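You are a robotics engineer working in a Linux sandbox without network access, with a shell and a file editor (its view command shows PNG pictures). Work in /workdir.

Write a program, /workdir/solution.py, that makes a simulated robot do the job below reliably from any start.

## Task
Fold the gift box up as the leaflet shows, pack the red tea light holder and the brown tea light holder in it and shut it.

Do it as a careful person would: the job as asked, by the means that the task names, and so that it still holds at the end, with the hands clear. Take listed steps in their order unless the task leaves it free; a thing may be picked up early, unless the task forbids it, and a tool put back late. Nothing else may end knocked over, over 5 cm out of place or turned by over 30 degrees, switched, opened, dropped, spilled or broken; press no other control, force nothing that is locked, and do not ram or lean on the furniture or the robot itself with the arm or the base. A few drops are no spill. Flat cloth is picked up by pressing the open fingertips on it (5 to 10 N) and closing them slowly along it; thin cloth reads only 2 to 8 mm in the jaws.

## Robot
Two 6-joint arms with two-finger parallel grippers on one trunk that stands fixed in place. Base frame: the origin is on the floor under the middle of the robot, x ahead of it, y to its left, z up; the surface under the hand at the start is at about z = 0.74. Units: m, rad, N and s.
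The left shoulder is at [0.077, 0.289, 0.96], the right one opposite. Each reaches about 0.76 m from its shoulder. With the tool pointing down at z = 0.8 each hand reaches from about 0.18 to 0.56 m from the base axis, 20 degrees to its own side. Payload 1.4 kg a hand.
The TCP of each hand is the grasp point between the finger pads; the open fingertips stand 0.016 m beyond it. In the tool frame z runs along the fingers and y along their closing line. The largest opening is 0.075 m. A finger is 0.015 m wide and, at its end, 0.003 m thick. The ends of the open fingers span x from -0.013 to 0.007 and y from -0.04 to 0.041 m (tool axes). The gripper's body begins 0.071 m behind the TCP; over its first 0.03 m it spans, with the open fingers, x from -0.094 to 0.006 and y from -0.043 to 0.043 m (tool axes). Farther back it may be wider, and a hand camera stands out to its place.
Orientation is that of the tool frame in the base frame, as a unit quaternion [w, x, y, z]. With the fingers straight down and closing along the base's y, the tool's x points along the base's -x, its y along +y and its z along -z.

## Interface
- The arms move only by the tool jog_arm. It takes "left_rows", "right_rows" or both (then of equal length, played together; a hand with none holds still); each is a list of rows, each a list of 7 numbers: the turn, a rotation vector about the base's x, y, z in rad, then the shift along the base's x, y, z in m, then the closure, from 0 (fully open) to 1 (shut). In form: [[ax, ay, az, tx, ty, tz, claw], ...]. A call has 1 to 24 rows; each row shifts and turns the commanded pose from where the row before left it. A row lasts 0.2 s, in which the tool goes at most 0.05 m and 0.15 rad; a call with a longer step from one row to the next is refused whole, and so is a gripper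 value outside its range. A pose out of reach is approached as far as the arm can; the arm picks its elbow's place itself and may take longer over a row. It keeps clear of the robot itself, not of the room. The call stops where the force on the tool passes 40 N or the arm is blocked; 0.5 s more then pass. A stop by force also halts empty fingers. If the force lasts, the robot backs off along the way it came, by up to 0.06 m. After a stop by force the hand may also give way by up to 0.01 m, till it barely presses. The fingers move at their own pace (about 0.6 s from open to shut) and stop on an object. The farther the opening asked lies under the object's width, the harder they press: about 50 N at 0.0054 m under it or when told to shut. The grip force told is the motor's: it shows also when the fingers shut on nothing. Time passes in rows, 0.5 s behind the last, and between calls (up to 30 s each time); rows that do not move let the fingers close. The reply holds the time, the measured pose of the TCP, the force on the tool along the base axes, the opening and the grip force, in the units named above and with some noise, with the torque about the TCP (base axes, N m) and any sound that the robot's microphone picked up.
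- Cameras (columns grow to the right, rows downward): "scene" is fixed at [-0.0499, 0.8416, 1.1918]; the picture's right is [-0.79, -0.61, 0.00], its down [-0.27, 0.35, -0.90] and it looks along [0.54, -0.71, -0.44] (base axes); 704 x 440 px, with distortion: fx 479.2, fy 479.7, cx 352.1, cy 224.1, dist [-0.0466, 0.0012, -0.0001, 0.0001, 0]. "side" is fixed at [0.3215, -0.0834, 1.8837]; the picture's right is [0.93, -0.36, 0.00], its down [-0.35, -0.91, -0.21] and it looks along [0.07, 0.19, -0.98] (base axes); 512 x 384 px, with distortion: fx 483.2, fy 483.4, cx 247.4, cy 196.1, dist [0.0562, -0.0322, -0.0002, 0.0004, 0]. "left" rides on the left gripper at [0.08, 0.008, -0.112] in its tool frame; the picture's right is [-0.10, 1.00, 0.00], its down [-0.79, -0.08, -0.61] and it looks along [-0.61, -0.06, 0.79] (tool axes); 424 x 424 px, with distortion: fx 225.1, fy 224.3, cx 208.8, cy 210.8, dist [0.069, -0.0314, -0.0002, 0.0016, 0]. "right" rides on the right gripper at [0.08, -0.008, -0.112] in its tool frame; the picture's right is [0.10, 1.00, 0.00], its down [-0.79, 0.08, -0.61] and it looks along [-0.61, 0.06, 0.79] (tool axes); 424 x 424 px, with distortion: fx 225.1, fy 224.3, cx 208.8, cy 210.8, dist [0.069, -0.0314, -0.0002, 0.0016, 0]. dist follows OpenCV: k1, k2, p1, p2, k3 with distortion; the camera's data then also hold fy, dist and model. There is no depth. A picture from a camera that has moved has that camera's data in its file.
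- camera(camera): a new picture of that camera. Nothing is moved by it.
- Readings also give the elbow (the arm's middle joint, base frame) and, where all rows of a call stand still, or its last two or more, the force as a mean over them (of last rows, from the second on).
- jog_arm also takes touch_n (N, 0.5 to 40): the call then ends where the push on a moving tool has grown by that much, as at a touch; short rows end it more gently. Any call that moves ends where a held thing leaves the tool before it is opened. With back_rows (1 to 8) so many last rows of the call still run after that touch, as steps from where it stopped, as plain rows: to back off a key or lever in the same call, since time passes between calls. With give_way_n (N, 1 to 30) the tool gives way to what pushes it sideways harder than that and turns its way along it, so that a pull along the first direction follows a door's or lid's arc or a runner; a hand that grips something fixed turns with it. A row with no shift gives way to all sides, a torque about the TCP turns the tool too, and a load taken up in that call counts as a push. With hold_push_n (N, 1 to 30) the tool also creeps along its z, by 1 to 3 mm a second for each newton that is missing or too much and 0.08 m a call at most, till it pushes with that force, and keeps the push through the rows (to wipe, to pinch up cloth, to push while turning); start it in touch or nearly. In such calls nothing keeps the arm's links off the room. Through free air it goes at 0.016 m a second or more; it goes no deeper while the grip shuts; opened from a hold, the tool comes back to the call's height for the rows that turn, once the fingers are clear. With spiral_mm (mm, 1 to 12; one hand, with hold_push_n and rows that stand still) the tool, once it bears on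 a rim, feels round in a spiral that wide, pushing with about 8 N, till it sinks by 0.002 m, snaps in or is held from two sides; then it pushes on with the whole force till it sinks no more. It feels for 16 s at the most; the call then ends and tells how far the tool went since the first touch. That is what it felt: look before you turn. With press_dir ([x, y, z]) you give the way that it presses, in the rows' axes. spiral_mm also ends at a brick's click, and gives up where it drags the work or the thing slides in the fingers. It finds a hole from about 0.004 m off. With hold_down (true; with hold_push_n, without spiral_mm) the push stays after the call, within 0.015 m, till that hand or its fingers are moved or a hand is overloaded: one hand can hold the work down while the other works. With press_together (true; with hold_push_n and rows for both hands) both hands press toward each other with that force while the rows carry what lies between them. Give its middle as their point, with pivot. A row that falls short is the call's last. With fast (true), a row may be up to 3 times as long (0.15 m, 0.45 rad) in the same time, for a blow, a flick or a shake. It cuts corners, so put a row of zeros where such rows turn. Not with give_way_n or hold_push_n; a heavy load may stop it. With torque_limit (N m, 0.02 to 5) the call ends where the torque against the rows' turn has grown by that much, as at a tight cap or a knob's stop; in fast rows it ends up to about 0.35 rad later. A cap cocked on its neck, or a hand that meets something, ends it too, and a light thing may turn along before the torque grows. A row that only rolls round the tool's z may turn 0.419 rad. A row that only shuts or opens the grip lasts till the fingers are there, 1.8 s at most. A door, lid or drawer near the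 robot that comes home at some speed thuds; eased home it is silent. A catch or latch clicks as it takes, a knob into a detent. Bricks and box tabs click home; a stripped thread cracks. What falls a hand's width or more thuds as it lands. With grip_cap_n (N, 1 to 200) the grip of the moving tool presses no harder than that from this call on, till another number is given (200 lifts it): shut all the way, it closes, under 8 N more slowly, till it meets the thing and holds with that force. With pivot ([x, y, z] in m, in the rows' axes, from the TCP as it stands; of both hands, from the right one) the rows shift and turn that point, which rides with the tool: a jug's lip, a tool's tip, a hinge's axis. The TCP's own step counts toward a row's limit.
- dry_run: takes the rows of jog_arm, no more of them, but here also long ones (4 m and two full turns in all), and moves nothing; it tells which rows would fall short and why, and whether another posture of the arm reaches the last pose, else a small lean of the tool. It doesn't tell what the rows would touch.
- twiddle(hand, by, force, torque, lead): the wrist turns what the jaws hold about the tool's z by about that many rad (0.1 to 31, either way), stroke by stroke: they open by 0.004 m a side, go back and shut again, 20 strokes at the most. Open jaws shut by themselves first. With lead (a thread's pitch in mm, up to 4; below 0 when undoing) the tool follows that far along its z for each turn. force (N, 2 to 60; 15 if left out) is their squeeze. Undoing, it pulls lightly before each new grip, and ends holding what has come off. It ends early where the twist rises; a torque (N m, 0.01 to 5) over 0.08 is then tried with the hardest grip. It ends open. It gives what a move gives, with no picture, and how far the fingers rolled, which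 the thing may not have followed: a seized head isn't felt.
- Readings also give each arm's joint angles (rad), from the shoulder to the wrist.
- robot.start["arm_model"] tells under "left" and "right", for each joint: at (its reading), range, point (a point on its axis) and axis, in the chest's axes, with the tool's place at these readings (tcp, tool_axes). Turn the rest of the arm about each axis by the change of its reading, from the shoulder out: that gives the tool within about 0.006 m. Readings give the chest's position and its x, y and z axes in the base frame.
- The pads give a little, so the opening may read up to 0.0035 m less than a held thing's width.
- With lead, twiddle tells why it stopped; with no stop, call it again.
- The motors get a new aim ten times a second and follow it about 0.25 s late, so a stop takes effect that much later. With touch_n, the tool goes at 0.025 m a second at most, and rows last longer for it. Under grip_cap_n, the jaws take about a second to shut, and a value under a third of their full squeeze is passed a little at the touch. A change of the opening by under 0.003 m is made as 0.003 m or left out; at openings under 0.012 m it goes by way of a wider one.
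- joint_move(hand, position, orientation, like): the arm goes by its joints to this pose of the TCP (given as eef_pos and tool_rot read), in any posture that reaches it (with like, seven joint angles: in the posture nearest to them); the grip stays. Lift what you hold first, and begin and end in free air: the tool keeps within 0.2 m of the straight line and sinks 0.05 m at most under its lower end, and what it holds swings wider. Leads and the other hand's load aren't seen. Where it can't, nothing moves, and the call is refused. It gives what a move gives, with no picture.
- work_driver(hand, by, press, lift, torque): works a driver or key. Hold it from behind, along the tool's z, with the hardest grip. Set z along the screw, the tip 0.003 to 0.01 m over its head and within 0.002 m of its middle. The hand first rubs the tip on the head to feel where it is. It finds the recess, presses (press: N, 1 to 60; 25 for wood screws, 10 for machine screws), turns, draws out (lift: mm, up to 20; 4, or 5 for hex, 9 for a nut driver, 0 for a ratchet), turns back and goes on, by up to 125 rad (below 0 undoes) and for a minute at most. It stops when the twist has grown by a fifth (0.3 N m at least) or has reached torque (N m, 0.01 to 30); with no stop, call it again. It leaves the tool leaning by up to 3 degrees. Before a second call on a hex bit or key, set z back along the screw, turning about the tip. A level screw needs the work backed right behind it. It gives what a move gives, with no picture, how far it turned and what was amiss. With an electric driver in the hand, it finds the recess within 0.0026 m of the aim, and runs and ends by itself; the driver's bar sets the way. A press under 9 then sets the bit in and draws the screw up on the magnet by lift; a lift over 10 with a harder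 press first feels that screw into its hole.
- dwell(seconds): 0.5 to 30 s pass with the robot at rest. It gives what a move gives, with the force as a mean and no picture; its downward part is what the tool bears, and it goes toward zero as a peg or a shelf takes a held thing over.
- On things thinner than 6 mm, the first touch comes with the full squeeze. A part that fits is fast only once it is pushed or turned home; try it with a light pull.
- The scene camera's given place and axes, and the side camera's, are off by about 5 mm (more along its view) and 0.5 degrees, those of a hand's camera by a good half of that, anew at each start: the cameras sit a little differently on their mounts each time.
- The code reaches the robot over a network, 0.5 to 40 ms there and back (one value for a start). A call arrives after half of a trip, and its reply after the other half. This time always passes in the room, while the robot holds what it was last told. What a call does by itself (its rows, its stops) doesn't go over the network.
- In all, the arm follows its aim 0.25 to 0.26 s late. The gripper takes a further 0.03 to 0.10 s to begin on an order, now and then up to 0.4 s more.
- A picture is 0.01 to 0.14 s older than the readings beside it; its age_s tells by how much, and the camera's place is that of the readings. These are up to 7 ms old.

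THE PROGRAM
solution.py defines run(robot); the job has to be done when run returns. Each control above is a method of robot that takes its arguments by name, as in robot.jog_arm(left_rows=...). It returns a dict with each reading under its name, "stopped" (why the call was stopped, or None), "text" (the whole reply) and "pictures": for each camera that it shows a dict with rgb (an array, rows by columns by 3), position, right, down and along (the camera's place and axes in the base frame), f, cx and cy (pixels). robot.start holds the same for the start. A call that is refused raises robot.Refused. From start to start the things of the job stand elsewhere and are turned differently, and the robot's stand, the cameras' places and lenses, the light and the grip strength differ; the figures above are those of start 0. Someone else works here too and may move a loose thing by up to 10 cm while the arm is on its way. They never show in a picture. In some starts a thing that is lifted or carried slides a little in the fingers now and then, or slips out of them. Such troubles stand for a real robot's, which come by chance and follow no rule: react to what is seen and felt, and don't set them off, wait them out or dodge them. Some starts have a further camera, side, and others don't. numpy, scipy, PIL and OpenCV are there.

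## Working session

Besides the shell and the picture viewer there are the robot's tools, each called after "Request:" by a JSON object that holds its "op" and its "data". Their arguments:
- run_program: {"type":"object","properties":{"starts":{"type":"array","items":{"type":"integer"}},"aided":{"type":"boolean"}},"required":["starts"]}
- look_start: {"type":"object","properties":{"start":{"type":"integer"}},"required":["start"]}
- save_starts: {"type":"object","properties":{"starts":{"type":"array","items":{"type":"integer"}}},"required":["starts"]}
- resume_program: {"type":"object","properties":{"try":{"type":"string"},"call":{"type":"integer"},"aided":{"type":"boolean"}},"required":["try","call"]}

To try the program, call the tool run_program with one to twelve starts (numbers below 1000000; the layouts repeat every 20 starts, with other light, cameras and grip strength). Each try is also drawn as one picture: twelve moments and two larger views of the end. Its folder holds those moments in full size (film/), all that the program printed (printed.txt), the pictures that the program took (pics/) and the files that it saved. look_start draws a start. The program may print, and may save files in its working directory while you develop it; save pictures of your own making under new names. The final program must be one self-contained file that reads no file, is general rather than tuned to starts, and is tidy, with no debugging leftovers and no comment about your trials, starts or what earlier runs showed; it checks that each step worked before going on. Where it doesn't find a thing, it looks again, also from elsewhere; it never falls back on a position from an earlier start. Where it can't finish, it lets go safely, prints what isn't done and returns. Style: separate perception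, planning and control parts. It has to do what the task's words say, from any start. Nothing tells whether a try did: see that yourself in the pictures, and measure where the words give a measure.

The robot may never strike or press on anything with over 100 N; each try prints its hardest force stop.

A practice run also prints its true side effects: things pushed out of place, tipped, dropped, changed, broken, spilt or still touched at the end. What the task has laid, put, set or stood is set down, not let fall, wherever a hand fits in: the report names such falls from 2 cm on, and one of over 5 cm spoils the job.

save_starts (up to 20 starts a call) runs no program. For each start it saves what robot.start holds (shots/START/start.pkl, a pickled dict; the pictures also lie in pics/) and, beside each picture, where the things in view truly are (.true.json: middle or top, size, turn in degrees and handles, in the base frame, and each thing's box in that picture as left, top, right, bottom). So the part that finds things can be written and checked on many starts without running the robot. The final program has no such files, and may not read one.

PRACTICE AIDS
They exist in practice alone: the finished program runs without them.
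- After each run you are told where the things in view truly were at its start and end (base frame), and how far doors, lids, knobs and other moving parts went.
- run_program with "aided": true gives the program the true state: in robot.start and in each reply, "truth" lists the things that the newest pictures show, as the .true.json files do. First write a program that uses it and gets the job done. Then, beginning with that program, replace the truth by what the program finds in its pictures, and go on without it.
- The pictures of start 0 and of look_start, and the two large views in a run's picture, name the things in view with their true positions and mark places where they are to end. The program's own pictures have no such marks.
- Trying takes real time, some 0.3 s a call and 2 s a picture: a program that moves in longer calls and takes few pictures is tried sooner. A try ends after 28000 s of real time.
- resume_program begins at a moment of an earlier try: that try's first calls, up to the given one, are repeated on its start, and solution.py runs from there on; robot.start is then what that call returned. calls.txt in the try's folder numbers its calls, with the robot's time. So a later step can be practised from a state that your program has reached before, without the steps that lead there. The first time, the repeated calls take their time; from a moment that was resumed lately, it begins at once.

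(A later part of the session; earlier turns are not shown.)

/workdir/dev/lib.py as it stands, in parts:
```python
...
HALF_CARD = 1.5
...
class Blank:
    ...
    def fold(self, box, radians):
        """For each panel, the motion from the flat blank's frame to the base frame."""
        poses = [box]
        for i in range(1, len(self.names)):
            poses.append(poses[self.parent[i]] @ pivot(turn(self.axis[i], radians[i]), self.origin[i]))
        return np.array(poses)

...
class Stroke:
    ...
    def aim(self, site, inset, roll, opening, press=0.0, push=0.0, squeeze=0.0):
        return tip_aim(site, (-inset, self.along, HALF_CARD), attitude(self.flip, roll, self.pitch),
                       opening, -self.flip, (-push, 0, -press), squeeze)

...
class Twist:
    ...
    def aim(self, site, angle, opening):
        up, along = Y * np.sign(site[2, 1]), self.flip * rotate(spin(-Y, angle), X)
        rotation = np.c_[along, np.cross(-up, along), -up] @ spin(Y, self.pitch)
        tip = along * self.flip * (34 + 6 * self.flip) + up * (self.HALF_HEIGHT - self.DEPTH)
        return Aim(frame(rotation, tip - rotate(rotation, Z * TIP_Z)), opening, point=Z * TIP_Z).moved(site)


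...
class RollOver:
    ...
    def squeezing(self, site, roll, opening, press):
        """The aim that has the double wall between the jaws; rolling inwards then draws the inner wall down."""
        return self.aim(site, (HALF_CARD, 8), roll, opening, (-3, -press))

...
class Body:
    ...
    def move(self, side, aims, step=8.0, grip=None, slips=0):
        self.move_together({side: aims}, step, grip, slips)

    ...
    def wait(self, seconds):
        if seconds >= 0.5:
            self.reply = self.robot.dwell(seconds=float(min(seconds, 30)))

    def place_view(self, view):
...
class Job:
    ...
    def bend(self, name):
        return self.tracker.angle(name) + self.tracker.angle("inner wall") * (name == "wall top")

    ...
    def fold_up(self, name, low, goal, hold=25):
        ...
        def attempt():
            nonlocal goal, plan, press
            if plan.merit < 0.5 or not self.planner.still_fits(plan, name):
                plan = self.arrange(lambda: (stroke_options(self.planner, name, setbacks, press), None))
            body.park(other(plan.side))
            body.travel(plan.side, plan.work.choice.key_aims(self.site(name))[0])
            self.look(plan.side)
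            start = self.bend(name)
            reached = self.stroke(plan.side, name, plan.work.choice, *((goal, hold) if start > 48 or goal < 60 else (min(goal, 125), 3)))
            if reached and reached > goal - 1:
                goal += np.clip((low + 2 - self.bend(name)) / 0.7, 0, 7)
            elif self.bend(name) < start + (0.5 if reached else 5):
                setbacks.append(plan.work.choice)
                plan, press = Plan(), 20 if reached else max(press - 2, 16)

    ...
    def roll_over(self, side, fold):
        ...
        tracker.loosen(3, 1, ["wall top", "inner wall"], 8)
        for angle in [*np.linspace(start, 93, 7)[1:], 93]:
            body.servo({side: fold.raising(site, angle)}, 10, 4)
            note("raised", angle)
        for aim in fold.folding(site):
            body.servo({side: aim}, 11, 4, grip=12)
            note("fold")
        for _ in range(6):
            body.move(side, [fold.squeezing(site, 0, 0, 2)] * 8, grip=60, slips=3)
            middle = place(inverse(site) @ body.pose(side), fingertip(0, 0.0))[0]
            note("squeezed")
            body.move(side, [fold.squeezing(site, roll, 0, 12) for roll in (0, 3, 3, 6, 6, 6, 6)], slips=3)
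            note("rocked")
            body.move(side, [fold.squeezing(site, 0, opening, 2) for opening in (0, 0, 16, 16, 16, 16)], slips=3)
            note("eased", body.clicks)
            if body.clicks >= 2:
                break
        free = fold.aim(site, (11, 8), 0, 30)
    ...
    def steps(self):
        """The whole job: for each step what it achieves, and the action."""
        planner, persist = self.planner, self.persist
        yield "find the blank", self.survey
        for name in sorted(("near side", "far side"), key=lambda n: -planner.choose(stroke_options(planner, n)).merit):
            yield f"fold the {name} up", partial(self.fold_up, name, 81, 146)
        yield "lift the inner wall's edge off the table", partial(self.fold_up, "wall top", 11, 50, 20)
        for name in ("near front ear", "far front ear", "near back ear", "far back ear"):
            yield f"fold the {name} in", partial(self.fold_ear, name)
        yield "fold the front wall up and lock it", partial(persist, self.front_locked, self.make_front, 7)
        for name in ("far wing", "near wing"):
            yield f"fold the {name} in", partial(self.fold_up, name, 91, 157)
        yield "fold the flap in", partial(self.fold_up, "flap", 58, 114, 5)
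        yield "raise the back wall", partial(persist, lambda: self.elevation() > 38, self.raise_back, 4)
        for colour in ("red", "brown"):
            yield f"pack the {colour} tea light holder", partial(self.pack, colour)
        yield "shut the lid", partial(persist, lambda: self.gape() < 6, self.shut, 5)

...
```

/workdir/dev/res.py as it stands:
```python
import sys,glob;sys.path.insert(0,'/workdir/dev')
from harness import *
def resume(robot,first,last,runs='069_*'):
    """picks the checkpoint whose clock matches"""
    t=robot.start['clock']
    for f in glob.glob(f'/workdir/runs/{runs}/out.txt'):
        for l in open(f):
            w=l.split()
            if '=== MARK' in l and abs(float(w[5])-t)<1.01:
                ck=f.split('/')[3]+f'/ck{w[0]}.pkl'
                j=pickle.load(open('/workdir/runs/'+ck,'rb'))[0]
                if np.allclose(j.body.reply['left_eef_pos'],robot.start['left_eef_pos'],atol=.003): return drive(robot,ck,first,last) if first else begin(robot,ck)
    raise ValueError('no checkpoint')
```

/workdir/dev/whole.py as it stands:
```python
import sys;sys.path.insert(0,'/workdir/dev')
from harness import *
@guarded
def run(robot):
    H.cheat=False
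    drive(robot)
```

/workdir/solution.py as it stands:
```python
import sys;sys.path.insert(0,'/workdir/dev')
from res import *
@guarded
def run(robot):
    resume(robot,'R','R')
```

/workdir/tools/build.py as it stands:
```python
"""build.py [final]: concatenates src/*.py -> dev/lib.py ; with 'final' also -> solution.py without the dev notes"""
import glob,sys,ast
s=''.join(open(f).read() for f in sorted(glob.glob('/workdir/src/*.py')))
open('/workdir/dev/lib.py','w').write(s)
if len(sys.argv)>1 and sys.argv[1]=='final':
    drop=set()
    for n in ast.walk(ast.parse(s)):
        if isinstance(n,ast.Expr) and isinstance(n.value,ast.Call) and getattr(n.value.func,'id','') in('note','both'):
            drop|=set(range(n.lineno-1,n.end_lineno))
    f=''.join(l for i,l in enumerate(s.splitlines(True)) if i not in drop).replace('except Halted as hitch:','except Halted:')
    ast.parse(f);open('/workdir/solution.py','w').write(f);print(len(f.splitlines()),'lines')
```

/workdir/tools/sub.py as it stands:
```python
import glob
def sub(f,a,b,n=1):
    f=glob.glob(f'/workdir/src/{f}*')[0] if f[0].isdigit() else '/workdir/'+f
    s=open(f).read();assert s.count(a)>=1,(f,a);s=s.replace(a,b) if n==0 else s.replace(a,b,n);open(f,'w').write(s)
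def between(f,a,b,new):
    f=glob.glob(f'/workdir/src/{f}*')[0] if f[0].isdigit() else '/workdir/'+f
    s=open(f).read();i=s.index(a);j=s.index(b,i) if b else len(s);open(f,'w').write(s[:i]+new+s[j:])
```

```bash
cd /workdir; tools/f | awk 'NR>13' | grep -v raised | head -48
```

```text
398 swept | r [  0.6 -58.7  81.1] F[ 0  2 -1] w30 g0 | R84 L82 T11 I25 F91 LF91 RF91
399 swept | r [  0.7 -52.9  77.2] F[ 0  3 -3] w33 g0 | R84 L82 T17 I31 F91 LF92 RF93
400 swept | r [  0.7 -46.5  69.4] F[ 0  2 -4] w32 g0 | R83 L82 T30 I35 F91 LF95 RF96
401 swept | r [  1.  -43.7  61.8] F[ 0  1 -5] w32 g0 | R83 L82 T45 I35 F91 LF96 RF96
402 swept | r [  1.1 -43.5  58.9] F[ 0 -1 -5] w32 g0 | R84 L82 T50 I36 F90 LF96 RF95
403 swept | r [  2.4 -48.4  57.3] F[ 0 -2 -5] w32 g0 | R84 L83 T58 I37 F85 LF90 RF89
404 swept | r [  2.1 -49.3  56. ] F[ 0 -3 -6] w32 g0 | R84 L84 T60 I38 F83 LF88 RF88
405 swept | r [  2.4 -50.4  55.1] F[ 0 -4 -7] w32 g0 | R84 L84 T60 I40 F83 LF88 RF88
406 swept | r [  2.4 -49.9  50.1] F[ 0 -5 -8] w32 g0 | R84 L84 T54 I58 F85 LF89 RF89
407 swept | r [  2.6 -55.4  35.3] F[ 0 -5 -7] w32 g0 | R86 L86 T53 I94 F88 LF89 RF89
408 swept | r [  2.5 -55.6  34.3] F[-1 -6 -6] w32 g0 | R86 L86 T54 I96 F88 LF89 RF89
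409 swept | r [  2.4 -56.6  33.1] F[-1 -6 -7] w32 g0 | R86 L86 T54 I100 F88 LF89 RF89
410 swept | r [  2.3 -58.7  31.7] F[-2 -6 -8] w29 g0 | R87 L87 T56 I101 F89 LF89 RF89
411 swept | r [  2.1 -58.4  31.3] F[-2 -5 -9] w29 g0 | R87 L87 T56 I100 F89 LF89 RF89
418   look r q0.91/0.97 j[ 0 -3 -2] F=49~(50) T=63~(31) I=28~(58) err [-3  1  0]
420   look r q0.91/0.95 j[0 1 1] F=50~(50) T=62~(31) I=28(58) err [-3  0  0]
422   look r q0.88/0.99 j[ 2 -1 -1] F=45(50) T=71(31) I=29(58) err [-4  1  0]
422 plan right 0.3 RollOver(flip=-1, pitch=12, along=0, roll=-42) [-0.  54.8  4. ] | r [  44.  -105.2  149.5] w75 g0 | R
424   look l q0.86/0.97 j[0 1 0] F=46(50) T=70(31) I=29(58) err [-4 -1  0]
430   look r q0.85/0.95 j[-2 -5  1] T=70(31) I=28(58) err [-4  1  0]
434 start | r [   1.4 -112.8   24.9] w75 g0 | R85 L84 T31 I58 F50 LF83 RF83
442 fold | r [ -0.2 -83.4  31.4] F[ 0  7 -2] w50 g0 | R84 L82 T31 I58 F91 LF96 RF97
443 fold | r [ -0.6 -83.   31. ] F[ 0  5 -3] w47 g2 | R84 L82 T33 I60 F91 LF96 RF97
444 fold | r [ -0.6 -82.9  31.2] F[ 0  5 -4] w42 g2 | R83 L83 T33 I79 F91 LF95 RF95
445 fold | r [ -0.4 -83.3  31.7] F[-1  5 -6] w37 g3 | R84 L84 T36 I88 F91 LF93 RF93
446 fold | r [ -0.3 -81.3  32.3] F[-1  5 -7] w34 g8 | R84 L84 T36 I93 F91 LF93 RF93
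447 fold | r [ -0.3 -81.7  30.7] F[ -1   5 -12] w31 g8 | R84 L84 T38 I98 F91 LF92 RF92
448 fold | r [ -1.5 -82.8  25.7] F[ -2   6 -17] w29 g6 | R85 L85 T42 I102 F91 LF92 RF92
449 slip 3 | r [ -4.  -89.1   5.3] w28 g3 | R87 L87 T48 I106 F89 LF90 RF90
451 slip 7 | r [ -2.7 -88.7   4.2] w28 g4 | R87 L87 T48 I105 F89 LF90 RF90
453 slip 13 | r [ -2.6 -91.1   4.5] w29 g3 | R87 L86 T48 I105 F89 LF90 RF90
455 fold | r [ -0.3 -87.1   3. ] F[ -1   6 -13] w28 g1 | R87 L86 T48 I106 F89 LF90 RF90
456 squeezed | r [  0.4 -82.1   1.7] F[ 0  2 -1] w8 g29 | R88 L88 T58 I121 F91 LF90 RF90
457 rocked | r [  3.2 -81.4   3. ] F[  1   2 -10] w9 g56 | R88 L88 T59 I120 F91 LF90 RF90
458 eased 0 | r [  3.2 -85.8   2. ] F[0 2 2] w15 g4 | R88 L88 T52 I119 F90 LF90 RF90
459 squeezed | r [  3.3 -80.3   1.7] F[0 2 1] w8 g54 | R88 L88 T57 I122 F91 LF90 RF90
460 rocked | r [  3.1 -81.1   2.6] F[ 1  2 -9] w9 g57 | R88 L88 T59 I120 F91 LF90 RF90
461 eased 0 | r [  3.7 -85.4   2.8] F[0 3 0] w15 g4 | R88 L88 T52 I120 F90 LF90 RF90
462 squeezed | r [  3.8 -80.3   2.4] F[ 0  3 -1] w8 g54 | R88 L88 T58 I122 F91 LF90 RF90
463 rocked | r [  3.4 -80.7   3.3] F[  0   2 -10] w9 g56 | R88 L88 T60 I119 F90 LF90 RF90
464 eased 0 | r [  3.7 -85.2   2.2] F[0 3 1] w15 g3 | R88 L88 T52 I119 F90 LF90 RF90
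465 squeezed | r [  3.9 -80.1   2. ] F[0 3 0] w8 g56 | R88 L88 T58 I122 F91 LF90 RF90
466 rocked | r [  3.6 -80.5   2.9] F[ 0  2 -9] w9 g56 | R88 L88 T60 I120 F91 LF90 RF90
467 eased 0 | r [  3.7 -85.    1.5] F[0 2 1] w15 g4 | R88 L88 T52 I120 F90 LF90 RF90
468 squeezed | r [  3.7 -79.7   1.7] F[0 2 1] w8 g53 | R88 L88 T58 I122 F91 LF90 RF90
469 rocked | r [  3.4 -80.1   2.9] F[ 1  2 -9] w9 g56 | R88 L88 T59 I120 F91 LF90 RF90
470 eased 0 | r [  4.2 -85.    2.7] F[0 3 1] w15 g4 | R88 L88 T52 I119 F90 LF90 RF90
471 squeezed | r [  4.2 -79.6   2.5] F[-1  2  1] w8 g54 | R88 L88 T57 I122 F91 LF90 RF90
```

```bash
cd /workdir; tools/f 085_start30| awk '$1>=482 && $1<=508' | cut -c1-100; echo; tools/f 078_start30 | grep -E "start|fold|squeezed|MARK" | sed -n 2,14p | cut -c1-100; echo; for r in runs/069_*; do echo $r $(grep -E "MARK (S2|E4)" $r/out.txt | cut -d' ' -f4,7-16 | sed 's/(.*//'); done
```

```text
485 start | r [  -0.3 -114.    24.3] w75 g0 | R85 L84 T49 I19 F50 LF87 RF86
486 raised 58.3 | r [  -2.4 -103.2   25.5] w75 g0 | R85 L84 T49 I19 F51 LF87 RF86
487 raised 65.2 | r [ -1.6 -99.8  26.6] F[0 1 0] w75 g0 | R85 L84 T49 I19 F55 LF87 RF86
488 raised 72.2 | r [ -1.  -95.7  27.7] F[ 0  3 -1] w69 g1 | R85 L84 T49 I19 F64 LF87 RF86
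489 raised 79.1 | r [ -0.2 -91.9  26.7] F[0 3 0] w66 g1 | R85 L84 T49 I19 F69 LF87 RF87
490 raised 86.1 | r [ -0.2 -87.4  29.1] F[0 3 0] w63 g1 | R85 L84 T49 I19 F78 LF88 RF88
491 raised 93.0 | r [ -0.4 -88.3  28.2] F[0 5 0] w60 g10 | R85 L84 T52 I22 F75 LF87 RF87
492 raised 93 | r [  0.  -88.5  28.8] F[ 0  7 -1] w60 g10 | R85 L84 T51 I22 F75 LF87 RF87
493 fold | r [ -0.4 -84.7  31.5] F[ 0  9 -2] w60 g12 | R85 L84 T50 I22 F75 LF87 RF88
494 fold | r [ -0.4 -77.3  32.6] F[ 0  6 -3] w60 g8 | R85 L84 T54 I22 F86 LF89 RF89
495 fold | r [  0.  -77.8  31.8] F[ 0  4 -3] w55 g10 | R85 L84 T65 I29 F83 LF89 RF89
496 fold | r [  0.1 -74.4  31.6] F[ 0  3 -4] w53 g9 | R86 L86 T68 I33 F87 LF93 RF92
497 fold | r [  0.4 -70.5  32. ] F[ 0  2 -6] w53 g9 | R86 L86 T69 I34 F88 LF93 RF93
498 fold | r [  0.6 -71.4  18.4] F[ 0  1 -6] w50 g14 | R88 L88 T79 I37 F86 LF89 RF89
499 fold | r [  2.4 -75.6   4.1] F[ 0 -1 -3] w42 g6 | R88 L88 T79 I54 F86 LF89 RF89
500 fold | r [  2.5 -77.    2.6] F[ 0 -2 -1] w41 g8 | R88 L88 T79 I56 F87 LF89 RF89
501 squeezed | r [  0.4 -76.1   1.9] F[0 2 0] w8 g56 | R88 L88 T70 I110 F90 LF90 RF90
502 rocked | r [  3.5 -75.6   2.8] F[  1   2 -11] w9 g56 | R88 L88 T72 I108 F90 LF90 RF90
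503 eased 0 | r [  3.4 -79.7   2.4] F[ 0  2 -1] w16 g3 | R88 L88 T69 I102 F89 LF90 RF90
504 squeezed | r [  3.5 -75.2   2.3] F[ 0  2 -1] w8 g56 | R88 L88 T71 I109 F90 LF90 RF90
505 rocked | r [  3.2 -75.6   3.2] F[ 1  1 -8] w9 g56 | R88 L88 T74 I106 F90 LF90 RF90
506 eased 0 | r [  2.9 -80.7   3.1] F[0 2 0] w15 g3 | R88 L88 T70 I103 F89 LF90 RF90
507 squeezed | r [  2.7 -75.4   3.4] F[ 0  2 -1] w8 g55 | R88 L88 T71 I109 F90 LF90 RF90
508 rocked | r [  2.4 -76.    4.1] F[  1   2 -10] w9 g56 | R88 L88 T74 I106 F90 LF90 RF90

435 === MARK X t 1005 R84 L82 T55 I32 F86 LF91 RF90 (320, 132, 0, 0.0, 0)

runs/069_start24
runs/069_start26 S2 L85 LB-7 LF-7 R88 RB-13 RF-13 E4 L86 LB83 LF84 R88 T13 RB83 I4 RF81
runs/069_start27 S2 RB-6 R85 LF-11 RF-5 LB-11 L86 E4 I5 RB84 R86 T8 LF83 RF83 LB83 L87
runs/069_start29 S2 L85 LB-8 R85 LF-8 E4 L86 LB83 I3 R86 RB83 T9 LF83 RF84
runs/069_start30 S2 RB-6 LB-3 R85 L84 LF-2 RF-6 E4 RB84 LB83 R85 L84 T2 I13 LF83 RF83
runs/069_start32 S2 L85 LB-7 LF-7 R86 RB-12 RF-12 E4 L85 LB84 LF84 R87 RB83 I3 T11 RF83
runs/069_start33 S2 R86 RF-10 RB-10 L86 LF-8 LB-8 E4 R87 RF83 RB84 T5 I11 L86 LF83 LB83
runs/069_start35 S2 L85 LB-6 LF-6 R85 RB-8 RF-8 E4 L86 LB84 LF83 T8 I7 R86 RB84 RF83
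```

```bash
cd /workdir; for r in 069_start30 069_start33 069_start26; do echo "## $r"; awk '/MARK S2/{exit} {print}' runs/$r/out.txt | grep -E " top | plan |look.*~" | sed -E 's/\?//g; s/length=[0-9.]*, //; s/press=.*\)//; s/ f[0-9]+ w/ w/' | cut -c1-140 | tail -16; done
```

```text
## 069_start30
51   look l q0.96/0.97 j[5 0 0] R=21~(26) err [-7 -1  1]
60 top 67.2 48.2 | l [ 69.8 -31.1   0.7] F[ -3   0 -19] w49 g0 | R69
66   look l q0.96/0.96 j[ 3 -1  0] R=34~(39) err [-6  0  0]
75 top 125.0 18.6 | l [ 62.8 -31.2   2.2] F[ -1   1 -21] w19 g0 | R121
81   look l q0.97/0.99 j[0 0 0] R=66~(68) RF=1~(0) RB=-0~(0) err [-6 -1  0]
89 top 146.0 25.5 | l [ 44.4 -28.    2.7] F[ -1   1 -22] w27 g5 | RB-6 R138 RF-6
95   look l q0.93/0.99 j[2 1 0] R=79~(83) RF=1~(-1) RB=1~(-1) err [-7 -1  0]
105 top 151.8 22.6 | l [ 46.1 -30.    3. ] F[ -1   1 -22] w24 g7 | RB-10 R141 RF-10
111   look l q0.92/0.99 j[0 1 2] R=82~(85) RF=-5~(-6) RB=-6~(-6) err [-5 -2  0]
167 plan left 0.9 Stroke(flip=-1, pitch=0, along=50, roll=38,  None | l [ 34.5  -2.3 118.7] F[0 0 0] w74 g0 | RB-6 R85 RF-6
176 top 45.3 52.8 | l [-72.1 -48.6   6.5] F[  4  -1 -21] w60 g8 | RB-6 R85 L46 RF-6
182   look l q0.92/0.99 j[ 1  0 -1] L=23~(24) err [-6 -5  0]
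190 top 80.4 46.5 | l [-63.4 -47.6   5.3] F[  3  -1 -22] w47 g2 | RB-6 R85 L86 RF-6
196   look l q0.93/0.97 j[-2  1 -1] L=50~(50) err [-5 -5  0]
205 top 146.0 19.4 | l [-52.7 -51.2   6.6] F[  2  -1 -22] w21 g6 | RB-6 LB-6 R85 L138 LF-6 RF-6
211   look l q0.91/0.97 j[-4  0 -1] L=85~(84) LF=-1~(-2) LB=-1~(-3) err [-4 -5  1]
## 069_start33
150   look l q0.98/0.98 j[1 1 1] R=81~(84) RF=2~(-0) RB=-0~(0) err [-13  -1   0]
162 top 149.0 23.1 | l [ 46.8 -38.4   1.3] F[ -2   0 -19] w21 g0 | R130
168   look l q0.96/0.99 j[9 0 0] R=81~(84) RF=1~(0) RB=1~(0) err [-10  -2   1]
179 top 152.3 20.1 | l [ 49.4 -35.9   3.8] F[ -2   0 -21] w22 g6 | R141 RF-10 RB-10
185   look l q0.94/0.99 j[2 2 1] R=84~(87) RF=-10~(-10) RB=-10~(-10) err [-13  -2   1]
227 plan left 0.7 Stroke(flip=-1, pitch=0, along=50, roll=38,  None | l [ 23.8 -25.  130.9] F[0 0 0] w74 g0 | R87 RF-10 RB-10
237 top 45.2 52.8 | l [-71.9 -48.5   1.5] F[  4  -1 -19] w53 g0 | R86 RF-10 RB-10 L16
243   look l q0.96/0.97 j[-3  2  0] L=16~(16) err [-13  -2   0]
251 top 68.4 50.3 | l [-67.8 -48.4   1.9] F[  4  -1 -20] w50 g6 | R86 RF-10 RB-10 L64
257   look l q0.90/0.97 j[-6  1  0] L=34~(34) err [-13  -2   0]
266 top 95.2 39.2 | l [-60.7 -49.    1.8] F[  4  -2 -20] w40 g0 | R86 RF-10 RB-10 L98
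272   look l q0.97/0.95 j[-5  0  0] L=55~(57) err [-12   0   1]
282 top 146.0 21.2 | l [-51.5 -49.9   3.4] F[  4  -1 -19] w23 g5 | R86 RF-10 RB-10 L138 LF-7
288   look l q0.95/0.97 j[-3  0  0] L=82~(82) LF=1~(0) LB=2~(0) err [-12  -1   1]
300 top 147.4 23.9 | l [-46.1 -50.    4.6] F[  4  -1 -18] w25 g8 | R86 RF-10 RB-10 L142 LF-10
306   look l q0.94/0.97 j[-2  0  0] L=86~(86) LF=-7~(-8) LB=-6~(-8) err [-12  -1   1]
## 069_start26
53   look l q0.94/0.97 j[0 0 1] L=40~(41) err [-4 -4 -1]
62 top 125.0 26.3 | l [-56.8 -24.7   7.6] F[  3   0 -21] w24 g0 | L126
68   look l q0.98/0.99 j[ 1  0 -2] L=67~(69) LF=0~(0) LB=0~(0) err [-5 -3 -1]
78 top 146.0 25.2 | l [-47.  -22.2   8.7] F[  3   0 -22] w25 g8 | L140 LB-10 LF-10
84   look l q0.97/0.98 j[0 0 1] L=86~(86) LF=-6~(-7) LB=-5~(-7) err [-4 -4 -1]
86 plan left 0.9 Stroke(flip=1, pitch=0, along=25, roll=38,  None | l [-60.5 -36.7 143.8] F[0 0 0] w75 g0 | L86 LB-7 LF-7
95 top 43.8 51.4 | l [72.9 21.1  1.3] F[ -4   0 -19] w51 g0 | L85 LB-7 LF-7 R15
101   look l q0.96/0.98 j[3 1 2] R=16~(15) err [-2 -4 -1]
110 top 62.9 50.2 | l [72.1 20.7  1.6] F[ -5   0 -17] w50 g6 | L85 LB-7 LF-7 R62
116   look l q0.94/0.98 j[5 0 1] R=29~(33) err [-2 -3 -1]
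125 top 85.8 42.6 | l [63.2 21.3  1.1] F[ -3   0 -20] w41 g0 | L85 LB-7 LF-7 R93
131   look l q0.95/0.98 j[1 1 0] R=51~(54) err [-2 -3 -1]
140 top 146.0 18.5 | l [55.2 21.   4.1] F[ -3   0 -20] w18 g6 | L85 LB-7 LF-7 R138 RB-4 RF-4
146   look l q0.95/0.99 j[2 1 0] R=80~(84) RF=1~(0) RB=0~(0) err [-2 -4  0]
157 top 149.8 22.4 | l [45.5 22.7  5.2] F[ -2   0 -20] w26 g7 | L85 LB-7 LF-7 R140 RB-10 RF-10
163   look l q0.97/0.98 j[0 1 1] R=85~(88) RF=-12~(-13) RB=-13~(-13) err [-1 -4  0]
```

```bash
cd /workdir; for r in 083_start33 080_start33 081_start32 079_start32; do echo "## $r"; tools/f $r | grep -E "squeezed|rocked|eased" | head -9 | sed -E 's/ [LR]F[0-9]+//g' | cut -c1-100; done; tools/f 083_start33 | grep -E " fold " | cut -c1-100
```

```text
## 083_start33
559 squeezed | r [  0.4 -75.4   3.1] F[ 0  2 -1] w9 g35 | R89 F90 T70 I110 L89
560 rocked | r [  3.3 -74.8   4. ] F[  0   3 -13] w9 g56 | R89 F90 T73 I107 L89
561 eased 0 | r [  3.8 -79.    3. ] F[ 0  3 -2] w16 g1 | R89 F90 T74 I105 L88
562 squeezed | r [  4.1 -73.9   3. ] F[ 0  3 -3] w8 g56 | R89 F90 T74 I106 L88
563 rocked | r [  3.3 -74.5   3.6] F[  0   2 -10] w9 g56 | R89 F90 T76 I104 L89
564 eased 0 | r [  4.  -79.1   2.8] F[0 2 0] w16 g2 | R89 F90 T75 I104 L89
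565 squeezed | r [  4.  -73.6   2.9] F[ 0  3 -2] w8 g56 | R89 F90 T76 I105 L89
566 rocked | r [  4.8 -73.9   3.7] F[  0   3 -14] w9 g56 | R89 F90 T78 I102 L89
567 eased 0 | r [  4.8 -78.    3.7] F[ 0  3 -3] w16 g1 | R89 F90 T75 I104 L89
## 080_start33
608 squeezed | r [ -0.5 -75.5   7.6] F[ 0  2 -3] w9 g56 | R89 F90 T72 I108 L88
609 rocked | r [ -0.7 -76.    8.1] F[  0   2 -12] w9 g56 | R89 F90 T77 I103 L89
610 eased 0 | r [  0.5 -80.4   6.8] F[ 0  2 -1] w16 g2 | R89 F90 T77 I102 L89
611 squeezed | r [  1.  -75.7   6.9] F[ 0  3 -3] w8 g56 | R89 F90 T77 I103 L89
612 rocked | r [  0.5 -75.7   7.8] F[  0   2 -12] w9 g57 | R89 F90 T80 I100 L89 [(612, 'heard', 'cli
613 eased 2 | r [  1.2 -80.4   6.3] F[ 0  2 -1] w16 g1 | R89 F90 T79 I100 L89
## 081_start32
382 squeezed | r [  0.4 -77.7   8.8] F[ 0  2 -2] w8 g39 | L90 F90 R90 I111 T69
383 rocked | r [  0.1 -78.5   9.2] F[  1   2 -11] w9 g42 | L90 F90 R90 I106 T74
384 eased 0 | r [  1.4 -82.5   6.9] F[0 2 0] w16 g1 | L90 F90 R90 I102 T76
385 squeezed | r [  1.7 -77.4   7.1] F[ 0  2 -2] w8 g56 | L89 F90 R90 I103 T77
386 rocked | r [  1.7 -78.3   7.2] F[  1   2 -12] w9 g57 | L89 F90 R90 I100 T80 [(386, 'heard', 'cli
387 eased 2 | r [  3.7 -82.2   4.7] F[0 2 1] w16 g2 | L89 F90 R90 I100 T79
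## 079_start32
379 squeezed | r [  0.  -75.7  10.6] F[ 0  2 -2] w9 g38 | L88 F90 R89 I110 T70
380 rocked | r [ -0.1 -76.7  10.5] F[  1   2 -11] w9 g57 | L89 F90 R89 I104 T76
381 eased 0 | r [  2.5 -80.2   8.5] F[0 2 0] w17 g2 | L89 F90 R89 I102 T76
382 squeezed | r [  3.1 -75.5   8.3] F[ 0  3 -2] w8 g57 | L89 F90 R89 I104 T77
383 rocked | r [  2.4 -76.5   8.8] F[  0   2 -11] w9 g56 | L89 F90 R89 I101 T80 [(383, 'heard', 'cli
384 eased 2 | r [  3.8 -80.5   7.4] F[ 0  2 -1] w16 g1 | L89 F90 R89 I100 T78
551 fold | r [ -0.8 -83.4  33.6] F[ 0  9 -3] w60 g9 | R86 RF88 F78 T54 I24 L85 LF88
552 fold | r [ -1.1 -84.   30.5] F[ 0  7 -5] w54 g10 | R86 RF88 F75 T69 I31 L85 LF87
553 fold | r [ -1.  -78.4  30.3] F[ 0  5 -5] w52 g11 | R87 RF89 F83 T74 I34 L87 LF89
554 fold | r [ -0.1 -75.9  27.3] F[ 0  4 -6] w49 g9 | R88 RF89 F86 T80 I37 L88 LF89
555 fold | r [ -0.3 -72.3  24.4] F[ 0  3 -6] w47 g9 | R88 RF90 F88 T85 I38 L88 LF90
556 fold | r [  2.4 -75.   13.8] F[ 0  2 -5] w43 g10 | R89 RF89 F87 T88 I44 L89 LF89
557 fold | r [  1.  -75.8   6.3] F[ 0  1 -2] w37 g6 | R90 RF90 F88 T91 I53 L90 LF90
558 fold | r [ -0.2 -81.2   2.8] w28 g8 | R90 RF90 F89 T94 I61 L90 LF90
```

```bash
cd /workdir; PYTHONPATH=tools python3 - <<'E'
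from sub import *
sub('50','return self.aim(site, (HALF_CARD, 8), roll, opening, (-3, -press))','return self.aim(site, (HALF_CARD, 12), roll, opening, (-3, -press))')
sub('70','''            body.move(side, [fold.squeezing(site, 0, 0, 2)] * 8, grip=60, slips=3)
''','''            body.move(side, [fold.squeezing(site, 0, body.wanted_opening[side], -1)] * 2, slips=3)
            body.move(side, [fold.squeezing(site, 0, 0, 2)] * 8, grip=60, slips=3)
''')
sub('60','''        if seconds >= 0.5:
            self.reply = self.robot.dwell(seconds=float(min(seconds, 30)))
''','''        for part in np.diff(np.r_[0:seconds:30, seconds]):
            self.reply = self.robot.dwell(seconds=float(part))
''')
sub('70','partial(self.fold_up, name, 81, 146)','partial(self.fold_up, name, 84, 148, 60)')
sub('70','''            nonlocal goal, plan, press
''','''            nonlocal goal, low, plan, press
''')
sub('70','''                goal += np.clip((low + 2 - self.bend(name)) / 0.7, 0, 7)
''','''                goal += np.clip((low + 2 - self.bend(name)) / 0.7, 0, 7)
                low -= 0.7 * (start > low - 6)
''')
E
python3 tools/build.py; grep -n "wait(" src/*.py
```

```text
src/60_control.py:171:    def wait(self, seconds):
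src/70_job.py:227:            body.wait(held)
src/70_job.py:281:        body.wait(hold)
src/70_job.py:324:        body.wait(20)
src/70_job.py:401:        body.wait(4)
src/70_job.py:416:        body.wait(12)
src/70_job.py:546:        body.wait(8)
src/70_job.py:593:        body.wait(15)
```

```bash
cd /workdir; cat dev/sv.py; cat src/40_scene.py | sed -n 48,111p; cat dev/mental.py
```

```text
"""redo a run's survey offline: dev/sv.py RUN.. -> view/a.png"""
import sys,glob,json,pickle,time;sys.path.insert(0,'/workdir/dev')
from harness import *
from PIL import Image
lib.note=lambda *a:0
Tracker.observe=_obs=__import__('harness')._obs
out=[]
for run in sys.argv[1:]:
    ck=sorted(glob.glob(f'runs/{run}/ck*.pkl'),key=lambda f:int(f.split('ck')[-1][:-4]))[0];j,n,_=pickle.load(open(ck,'rb'));b=j.body;T=j.tracker
    old=T.box[:2,3];views=[]
    for f in sorted(glob.glob(f'runs/{run}/pics/*.json')):
        k,side=f.split('/')[-1][:-5].split('_')[:2]
        if side not in SIDES or int(k)==0 or len(views)>=10 or 'true' in f: continue
        d=json.load(open(f));d['rgb']=np.array(Image.open(f[:-5]+'.png').convert('RGB'));d.setdefault('f',d.get('fx'))
        hand=View(d).pose@inverse(b.lenses[side].given_mount);v=HandView(d,side,b.arms[side].solve(hand),hand);v.mount=b.lenses[side].mount
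        v.hide_own_hand(75);v.classify(np.median(b.table_colours[side],0));views.append(v)
    T.__init__(T.arms)
    for v in views: b.place_view(v)
    t=time.time();ok=T.discover(views)
    for v in views: b.place_view(v)
    j.holders={h.colour:h for h in sorted((h for v in views for h in find_holders(v,np.array([400,-50,TABLE]),400)),key=lambda h:h.clarity)}
    j.room.survey(views,T.panel_poses(),list(j.holders.values()))
    print(run,len(views),ok,old,T.box[:2,3],np.degrees(T.state[2]).round(),j.room.front,round(time.time()-t))
    h=j.room.heights;im=cv2.applyColorMap(np.uint8(np.clip(h*1.2+40*(h>0),0,255)),cv2.COLORMAP_HOT)
    im[draw_box(T.panel_poses(),lambda p:(p-Room.CORNER)[:,1::-1]/5,h.shape)>0]=(0,200,0)
    for o in j.holders.values(): im[j.room._round(o.foot,28)]=(255,100,0)
    out.append(cv2.resize(im[::-1,::-1][10:],None,fx=2,fy=2,interpolation=0))
out+=[0*out[0]]*(len(out)%2)
cv2.imwrite('view/a.png',np.vstack([np.hstack(out[i:i+2]) for i in range(0,len(out),2)]))
    CORNER = np.array([60.0, -800.0, TABLE])
    SHAPE = (140, 340, 70)
    CROWDED = 150.0
    LEAFLET_SLOPE = 2.6
    LEAFLET_HEIGHT = 300.0

    def __init__(self):
        self.x, self.y, self.z = (low + self.CELL * np.arange(n) for low, n in zip(self.CORNER, self.SHAPE))
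        self.front = 230.0
        self.heights = np.maximum(self.CROWDED, self._bank(np.full(len(self.y), 455.0), 575.0))
        self.furnish([])

    def _bank(self, foot, wall):
        """The heights of leaflets that lean back from a foot line, and of the wall behind them."""
        heights = np.clip((self.x[:, None] - foot) * self.LEAFLET_SLOPE, 0, self.LEAFLET_HEIGHT)
        return np.where(self.x[:, None] > wall, np.inf, heights)

    def _round(self, point, radius):
        return np.hypot(self.x[:, None] - point[0], self.y - point[1]) < radius

    def survey(self, views, poses, holders):
        """Carve away all space through which some view shows bare table or the blank.

        Views that disagree a little would carve a small thing away, so on the table itself they vote.
        """
        levels = np.arange(0, self.CROWDED + 1, 10)
        points = np.stack(np.meshgrid(self.x, self.y, TABLE + levels, indexing="ij"), -1)
        free, table, votes = np.zeros(points.shape[:3], bool), np.zeros(points.shape[:2], bool), 0
        free[..., -1] = True
        for view in views:
            blank = cv2.dilate(draw_box(poses, view.pixels, view.usable.shape), np.ones((9, 9), np.uint8)) > 0
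            bare = cv2.medianBlur(np.uint8(view.table | (view.card & blank)), 3)
            bare = cv2.morphologyEx(bare, cv2.MORPH_CLOSE, np.ones((4, 4), np.uint8))
            pixels = view.pixels(points)
            free |= view.sample(cv2.erode(bare, np.ones((5, 5), np.uint8)), pixels, 0) > 0
            table |= view.sample(cv2.medianBlur(np.uint8(view.table), 5), pixels[:, :, 0], 0) > 0
            steep = unit(view.pose[:3, 3] - points[:, :, 0])[..., 2].clip(0) ** 4
            votes += steep * view.sample(view.usable * (1 - 1.3 * bare), pixels[:, :, 0], 0)
        heights, known = levels[free.argmax(-1)], np.zeros(table.shape, bool)
        self.front = np.percentile(self.x[table.argmax(0)][table.sum(0) > 20], 25)
        for holder in holders:
            known |= self._round(holder.foot, HOLDER_RADIUS + np.where(heights > 30, 17, 32))
        blank = draw_box(poses, lambda p: (p - self.CORNER)[:, 1::-1] / self.CELL, heights.shape)
        known |= binary_dilation(blank, np.ones((5, 5)))
        heights[known] = 0
        first, foot = self.x[(heights == 0).argmax(0)], self.x[::-1][(heights[::-1] == 0).argmax(0)]
        known |= (self.x[:, None] < self.front + 100) | (self.x[:, None] > foot - 25)
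        heights = np.maximum(heights, 20 * binary_opening((votes > 0) & ~known, np.ones((2, 2))))
        wall = max(np.percentile(foot, 90), np.percentile(foot[abs(self.y) < 450], 30) + 105)
        heights = np.where(self.x[:, None] > np.minimum(foot, wall), self._bank(foot, wall), heights)
        heights[self.x[:, None] < np.clip(first, self.front + 20, self.front + 60)] = 0
        self.heights = heights
        self.furnish(holders)

    def furnish(self, holders):
        """Work out the distance from every point to the things, these holders included."""
        heights = self.heights.copy()
        for holder in holders:
            heights[self._round(holder.foot, HOLDER_RADIUS)] = HOLDER_HEIGHT + 2
        self.distance = np.uint8(distance_transform_edt(self.z - TABLE >= heights[..., None], self.CELL).clip(0, 255))

    def clearance(self, points):
        cells = ((points - self.CORNER) / self.CELL + 0.5).astype(int).clip(0, np.array(self.SHAPE) - 1)
        return self.distance[cells[..., 0], cells[..., 1], cells[..., 2]].astype(float)
"""kinematic walk through the whole job on the 20 layouts (no physics)"""
import sys,glob,json,pickle,time,traceback; sys.path.insert(0,'/workdir/dev')
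import lib; from lib import *
np.set_printoptions(precision=0,suppress=True,linewidth=200)
def layout(n):
    T={}
    for f in glob.glob(f'/workdir/shots/{n}/pics/*.true.json'):
        for t in json.load(open(f))['things']:
            if 'centre' in t: T[t['name'],tuple(t['centre'])]=t
    T=list(T.values());g=lambda k:[np.array(t['centre'])*1000 for t in T if t['name']==k]
    box=[t for t in T if t['name']=='gift box'][0]
    ref={'mill head':(335,-193),'maple band':(225,-193),'mill collar':(255,-288),'mill knob':(355,-288),'mill foot':(405,-408)}
    d=[g(k)[0][:2]-v for k,v in ref.items() if g(k)]
    return box,g('tea light holder'),(d[0].round() if d else None),g('gift box leaflet')
LOG=[]
class FB(Body):
    def __init__(s,robot):
        s.q=None;super().__init__(robot);s.q={k:s.arms[k].solve(Body.read_pose(s,k)) for k in SIDES};s.w=dict(s.wanted_opening);s.bad=set()
        for k in SIDES:
            v=HandView(robot.start['pictures'][k],k,s.q[k],s.read_pose(k));v.hide_own_hand(75);s.lenses[k]=v
    def read_pose(s,side): return Body.read_pose(s,side) if s.q is None else s.arms[side].pose(s.q[side])
    def reading(s,side): return s.q[side]
    def opening(s,side): return max(s.w[side],2.5)
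    def wait(s,t): pass
    def view(s,side): return None
    def move_together(s,paths,step=8,grip=None,slips=0):
        s.holding.update({k:v[-1] for k,v in paths.items()})
        who=[f.name for f in traceback.extract_stack() if f.name not in('move','glide','settle','move_together','servo')][-1]
        for side,aims in paths.items():
            tr,cm=s.planner.joints(side,aims);arm=s.arms[side];w=np.array([a.opening for a in aims])
            if np.isnan(cm).any(): LOG.append(f'!reach:{who}');raise Halted('reach')
            o=other(side);oc=s.arms[o].solve(s.command[o])
            for tag,v in (('lim',arm.margin(cm).min()*100),('guard',body_clearance(arm.spheres(cm,w)).min()),('room',(s.planner.room.clearance(arm.spheres(tr,w))-SPHERE_RADII).min()),
                          ('arms',arm_clearance(arm.spheres(cm,w),s.arms[o].spheres(oc,s.w[o])).min())):
                if v<0 and (tag,who) not in s.bad: s.bad.add((tag,who));LOG.append(f'!{tag}{v:.0f}:{who}')
            s.q[side]=tr[-1];s.command[side]=arm.pose(cm[-1]);s.wanted_opening[side]=w[-1];s.w[side]=56 if w[-1]==40 else w[-1]
        s.clicks+=who=='roll_over'
class FJ(Job):
    def glance(s,side):
        s.tracker.covariance=np.eye(36)*1e-6;s.tracker.unsure=type(s.tracker.unsure)();return True
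    def find_box(s): s.glance(0)
    def find_holder(s,c): pass
    def spot_holder(s,*a): return True
    def stroke(s,side,name,stroke,goal,hold):
        a=Job.stroke(s,side,name,stroke,goal,hold)
        if s.bend(name)<40: s.tracker.expect_angle(name,s.tracker.angle(name)+(12 if name!='wall top' else 0),1)
        s.look(side);return a
def note(*w):
    if w[0]=='plan': LOG.append(f'{w[1][0]}{w[2]:.1f}')
    if w[0]=='slide': LOG.append(f'[{w[1][0]}>{w[3][0]:.0f},{w[3][1]:.0f},{w[4]:.0f}]')
    if w[0]=='carry': LOG.append(f'<{w[1][0]}{w[2]:.1f} p{w[3].pitch} {"box" if w[4].foot[2]>741 else w[4].foot[:2]}>')
    if w[0]=='HITCH': LOG.append(f'HITCH({w[1]})')
lib.note=note;lib.both=lambda *a:0;lib.Body=FB
EXTRA=json.load(open('/workdir/dev/extra.json'))
def make(n):
    class R: start=pickle.load(open(f'/workdir/shots/{n}/start.pkl','rb'))
    j=FJ(R);box,hs,d,leaf=layout(n);e=EXTRA.get(str(n),{})
    d=np.array(e['d']) if 'd' in e else d;hs=hs+[np.r_[h,0] for h in e.get('h',[])]
    j.tracker.expect_box(frame(spin(Z,box['yaw']),np.array(box['centre'])*1000),1,1);r=j.room;r.front=132+d[0]
    ly=leaf[0][1] if leaf else box['centre'][1]*1000+60
    foot=np.where((abs(r.y-ly)<215)|(r.y<-190+d[1]),468+d[0],610+d[0]);h=r._bank(foot,580+d[0])
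    for x,y,rad,hh in [(335,-193,28,65),(225,-193,33,35),(255,-288,28,50),(355,-288,12,30),(405,-408,35,150)]+[(290,642+60*k,20,130) for k in range(4)]+[(195,677+60*k,18,60) for k in range(4)]+[(400,700,65,50)]:
        h=np.maximum(h,r._round(np.array([x,y])+d,rad)*hh)
    r.heights=h;j.holders={c:Holder(c,np.r_[p[:2],TABLE],1) for c,p in zip(('red','brown'),hs)};r.furnish(list(j.holders.values()));j.look(0)
    return j
def walk(n):
    LOG.clear();t=time.time()
    try:
        j=make(n);j.survey=lambda:0
        for tag,(_,step) in zip('- S S T E E E E R W W P B H H D x x'.split(),j.steps()): LOG.append(tag+':');step()
    except Unfinished as e: LOG.append('UNFINISHED '+str(e))
    except Exception: LOG.append(traceback.format_exc()[-500:])
    return f'{n} ({time.time()-t:.0f}s) '+' '.join(LOG[1:]).replace(': ',':')
if __name__=='__main__':
    if sys.argv[1]=='list':
        for n in range(20):
            b,h,d,l=layout(n);print(n,[x[:2] for x in h],d,[x[:2] for x in l])
    else:
        from multiprocessing import Pool
        for o in Pool(1).imap(walk,range(20) if sys.argv[1]=='all' else map(int,sys.argv[1:])): print(o,flush=True)
```

```bash
cd /workdir; cp dev/whole.py solution.py
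```

```text
(no output)
```

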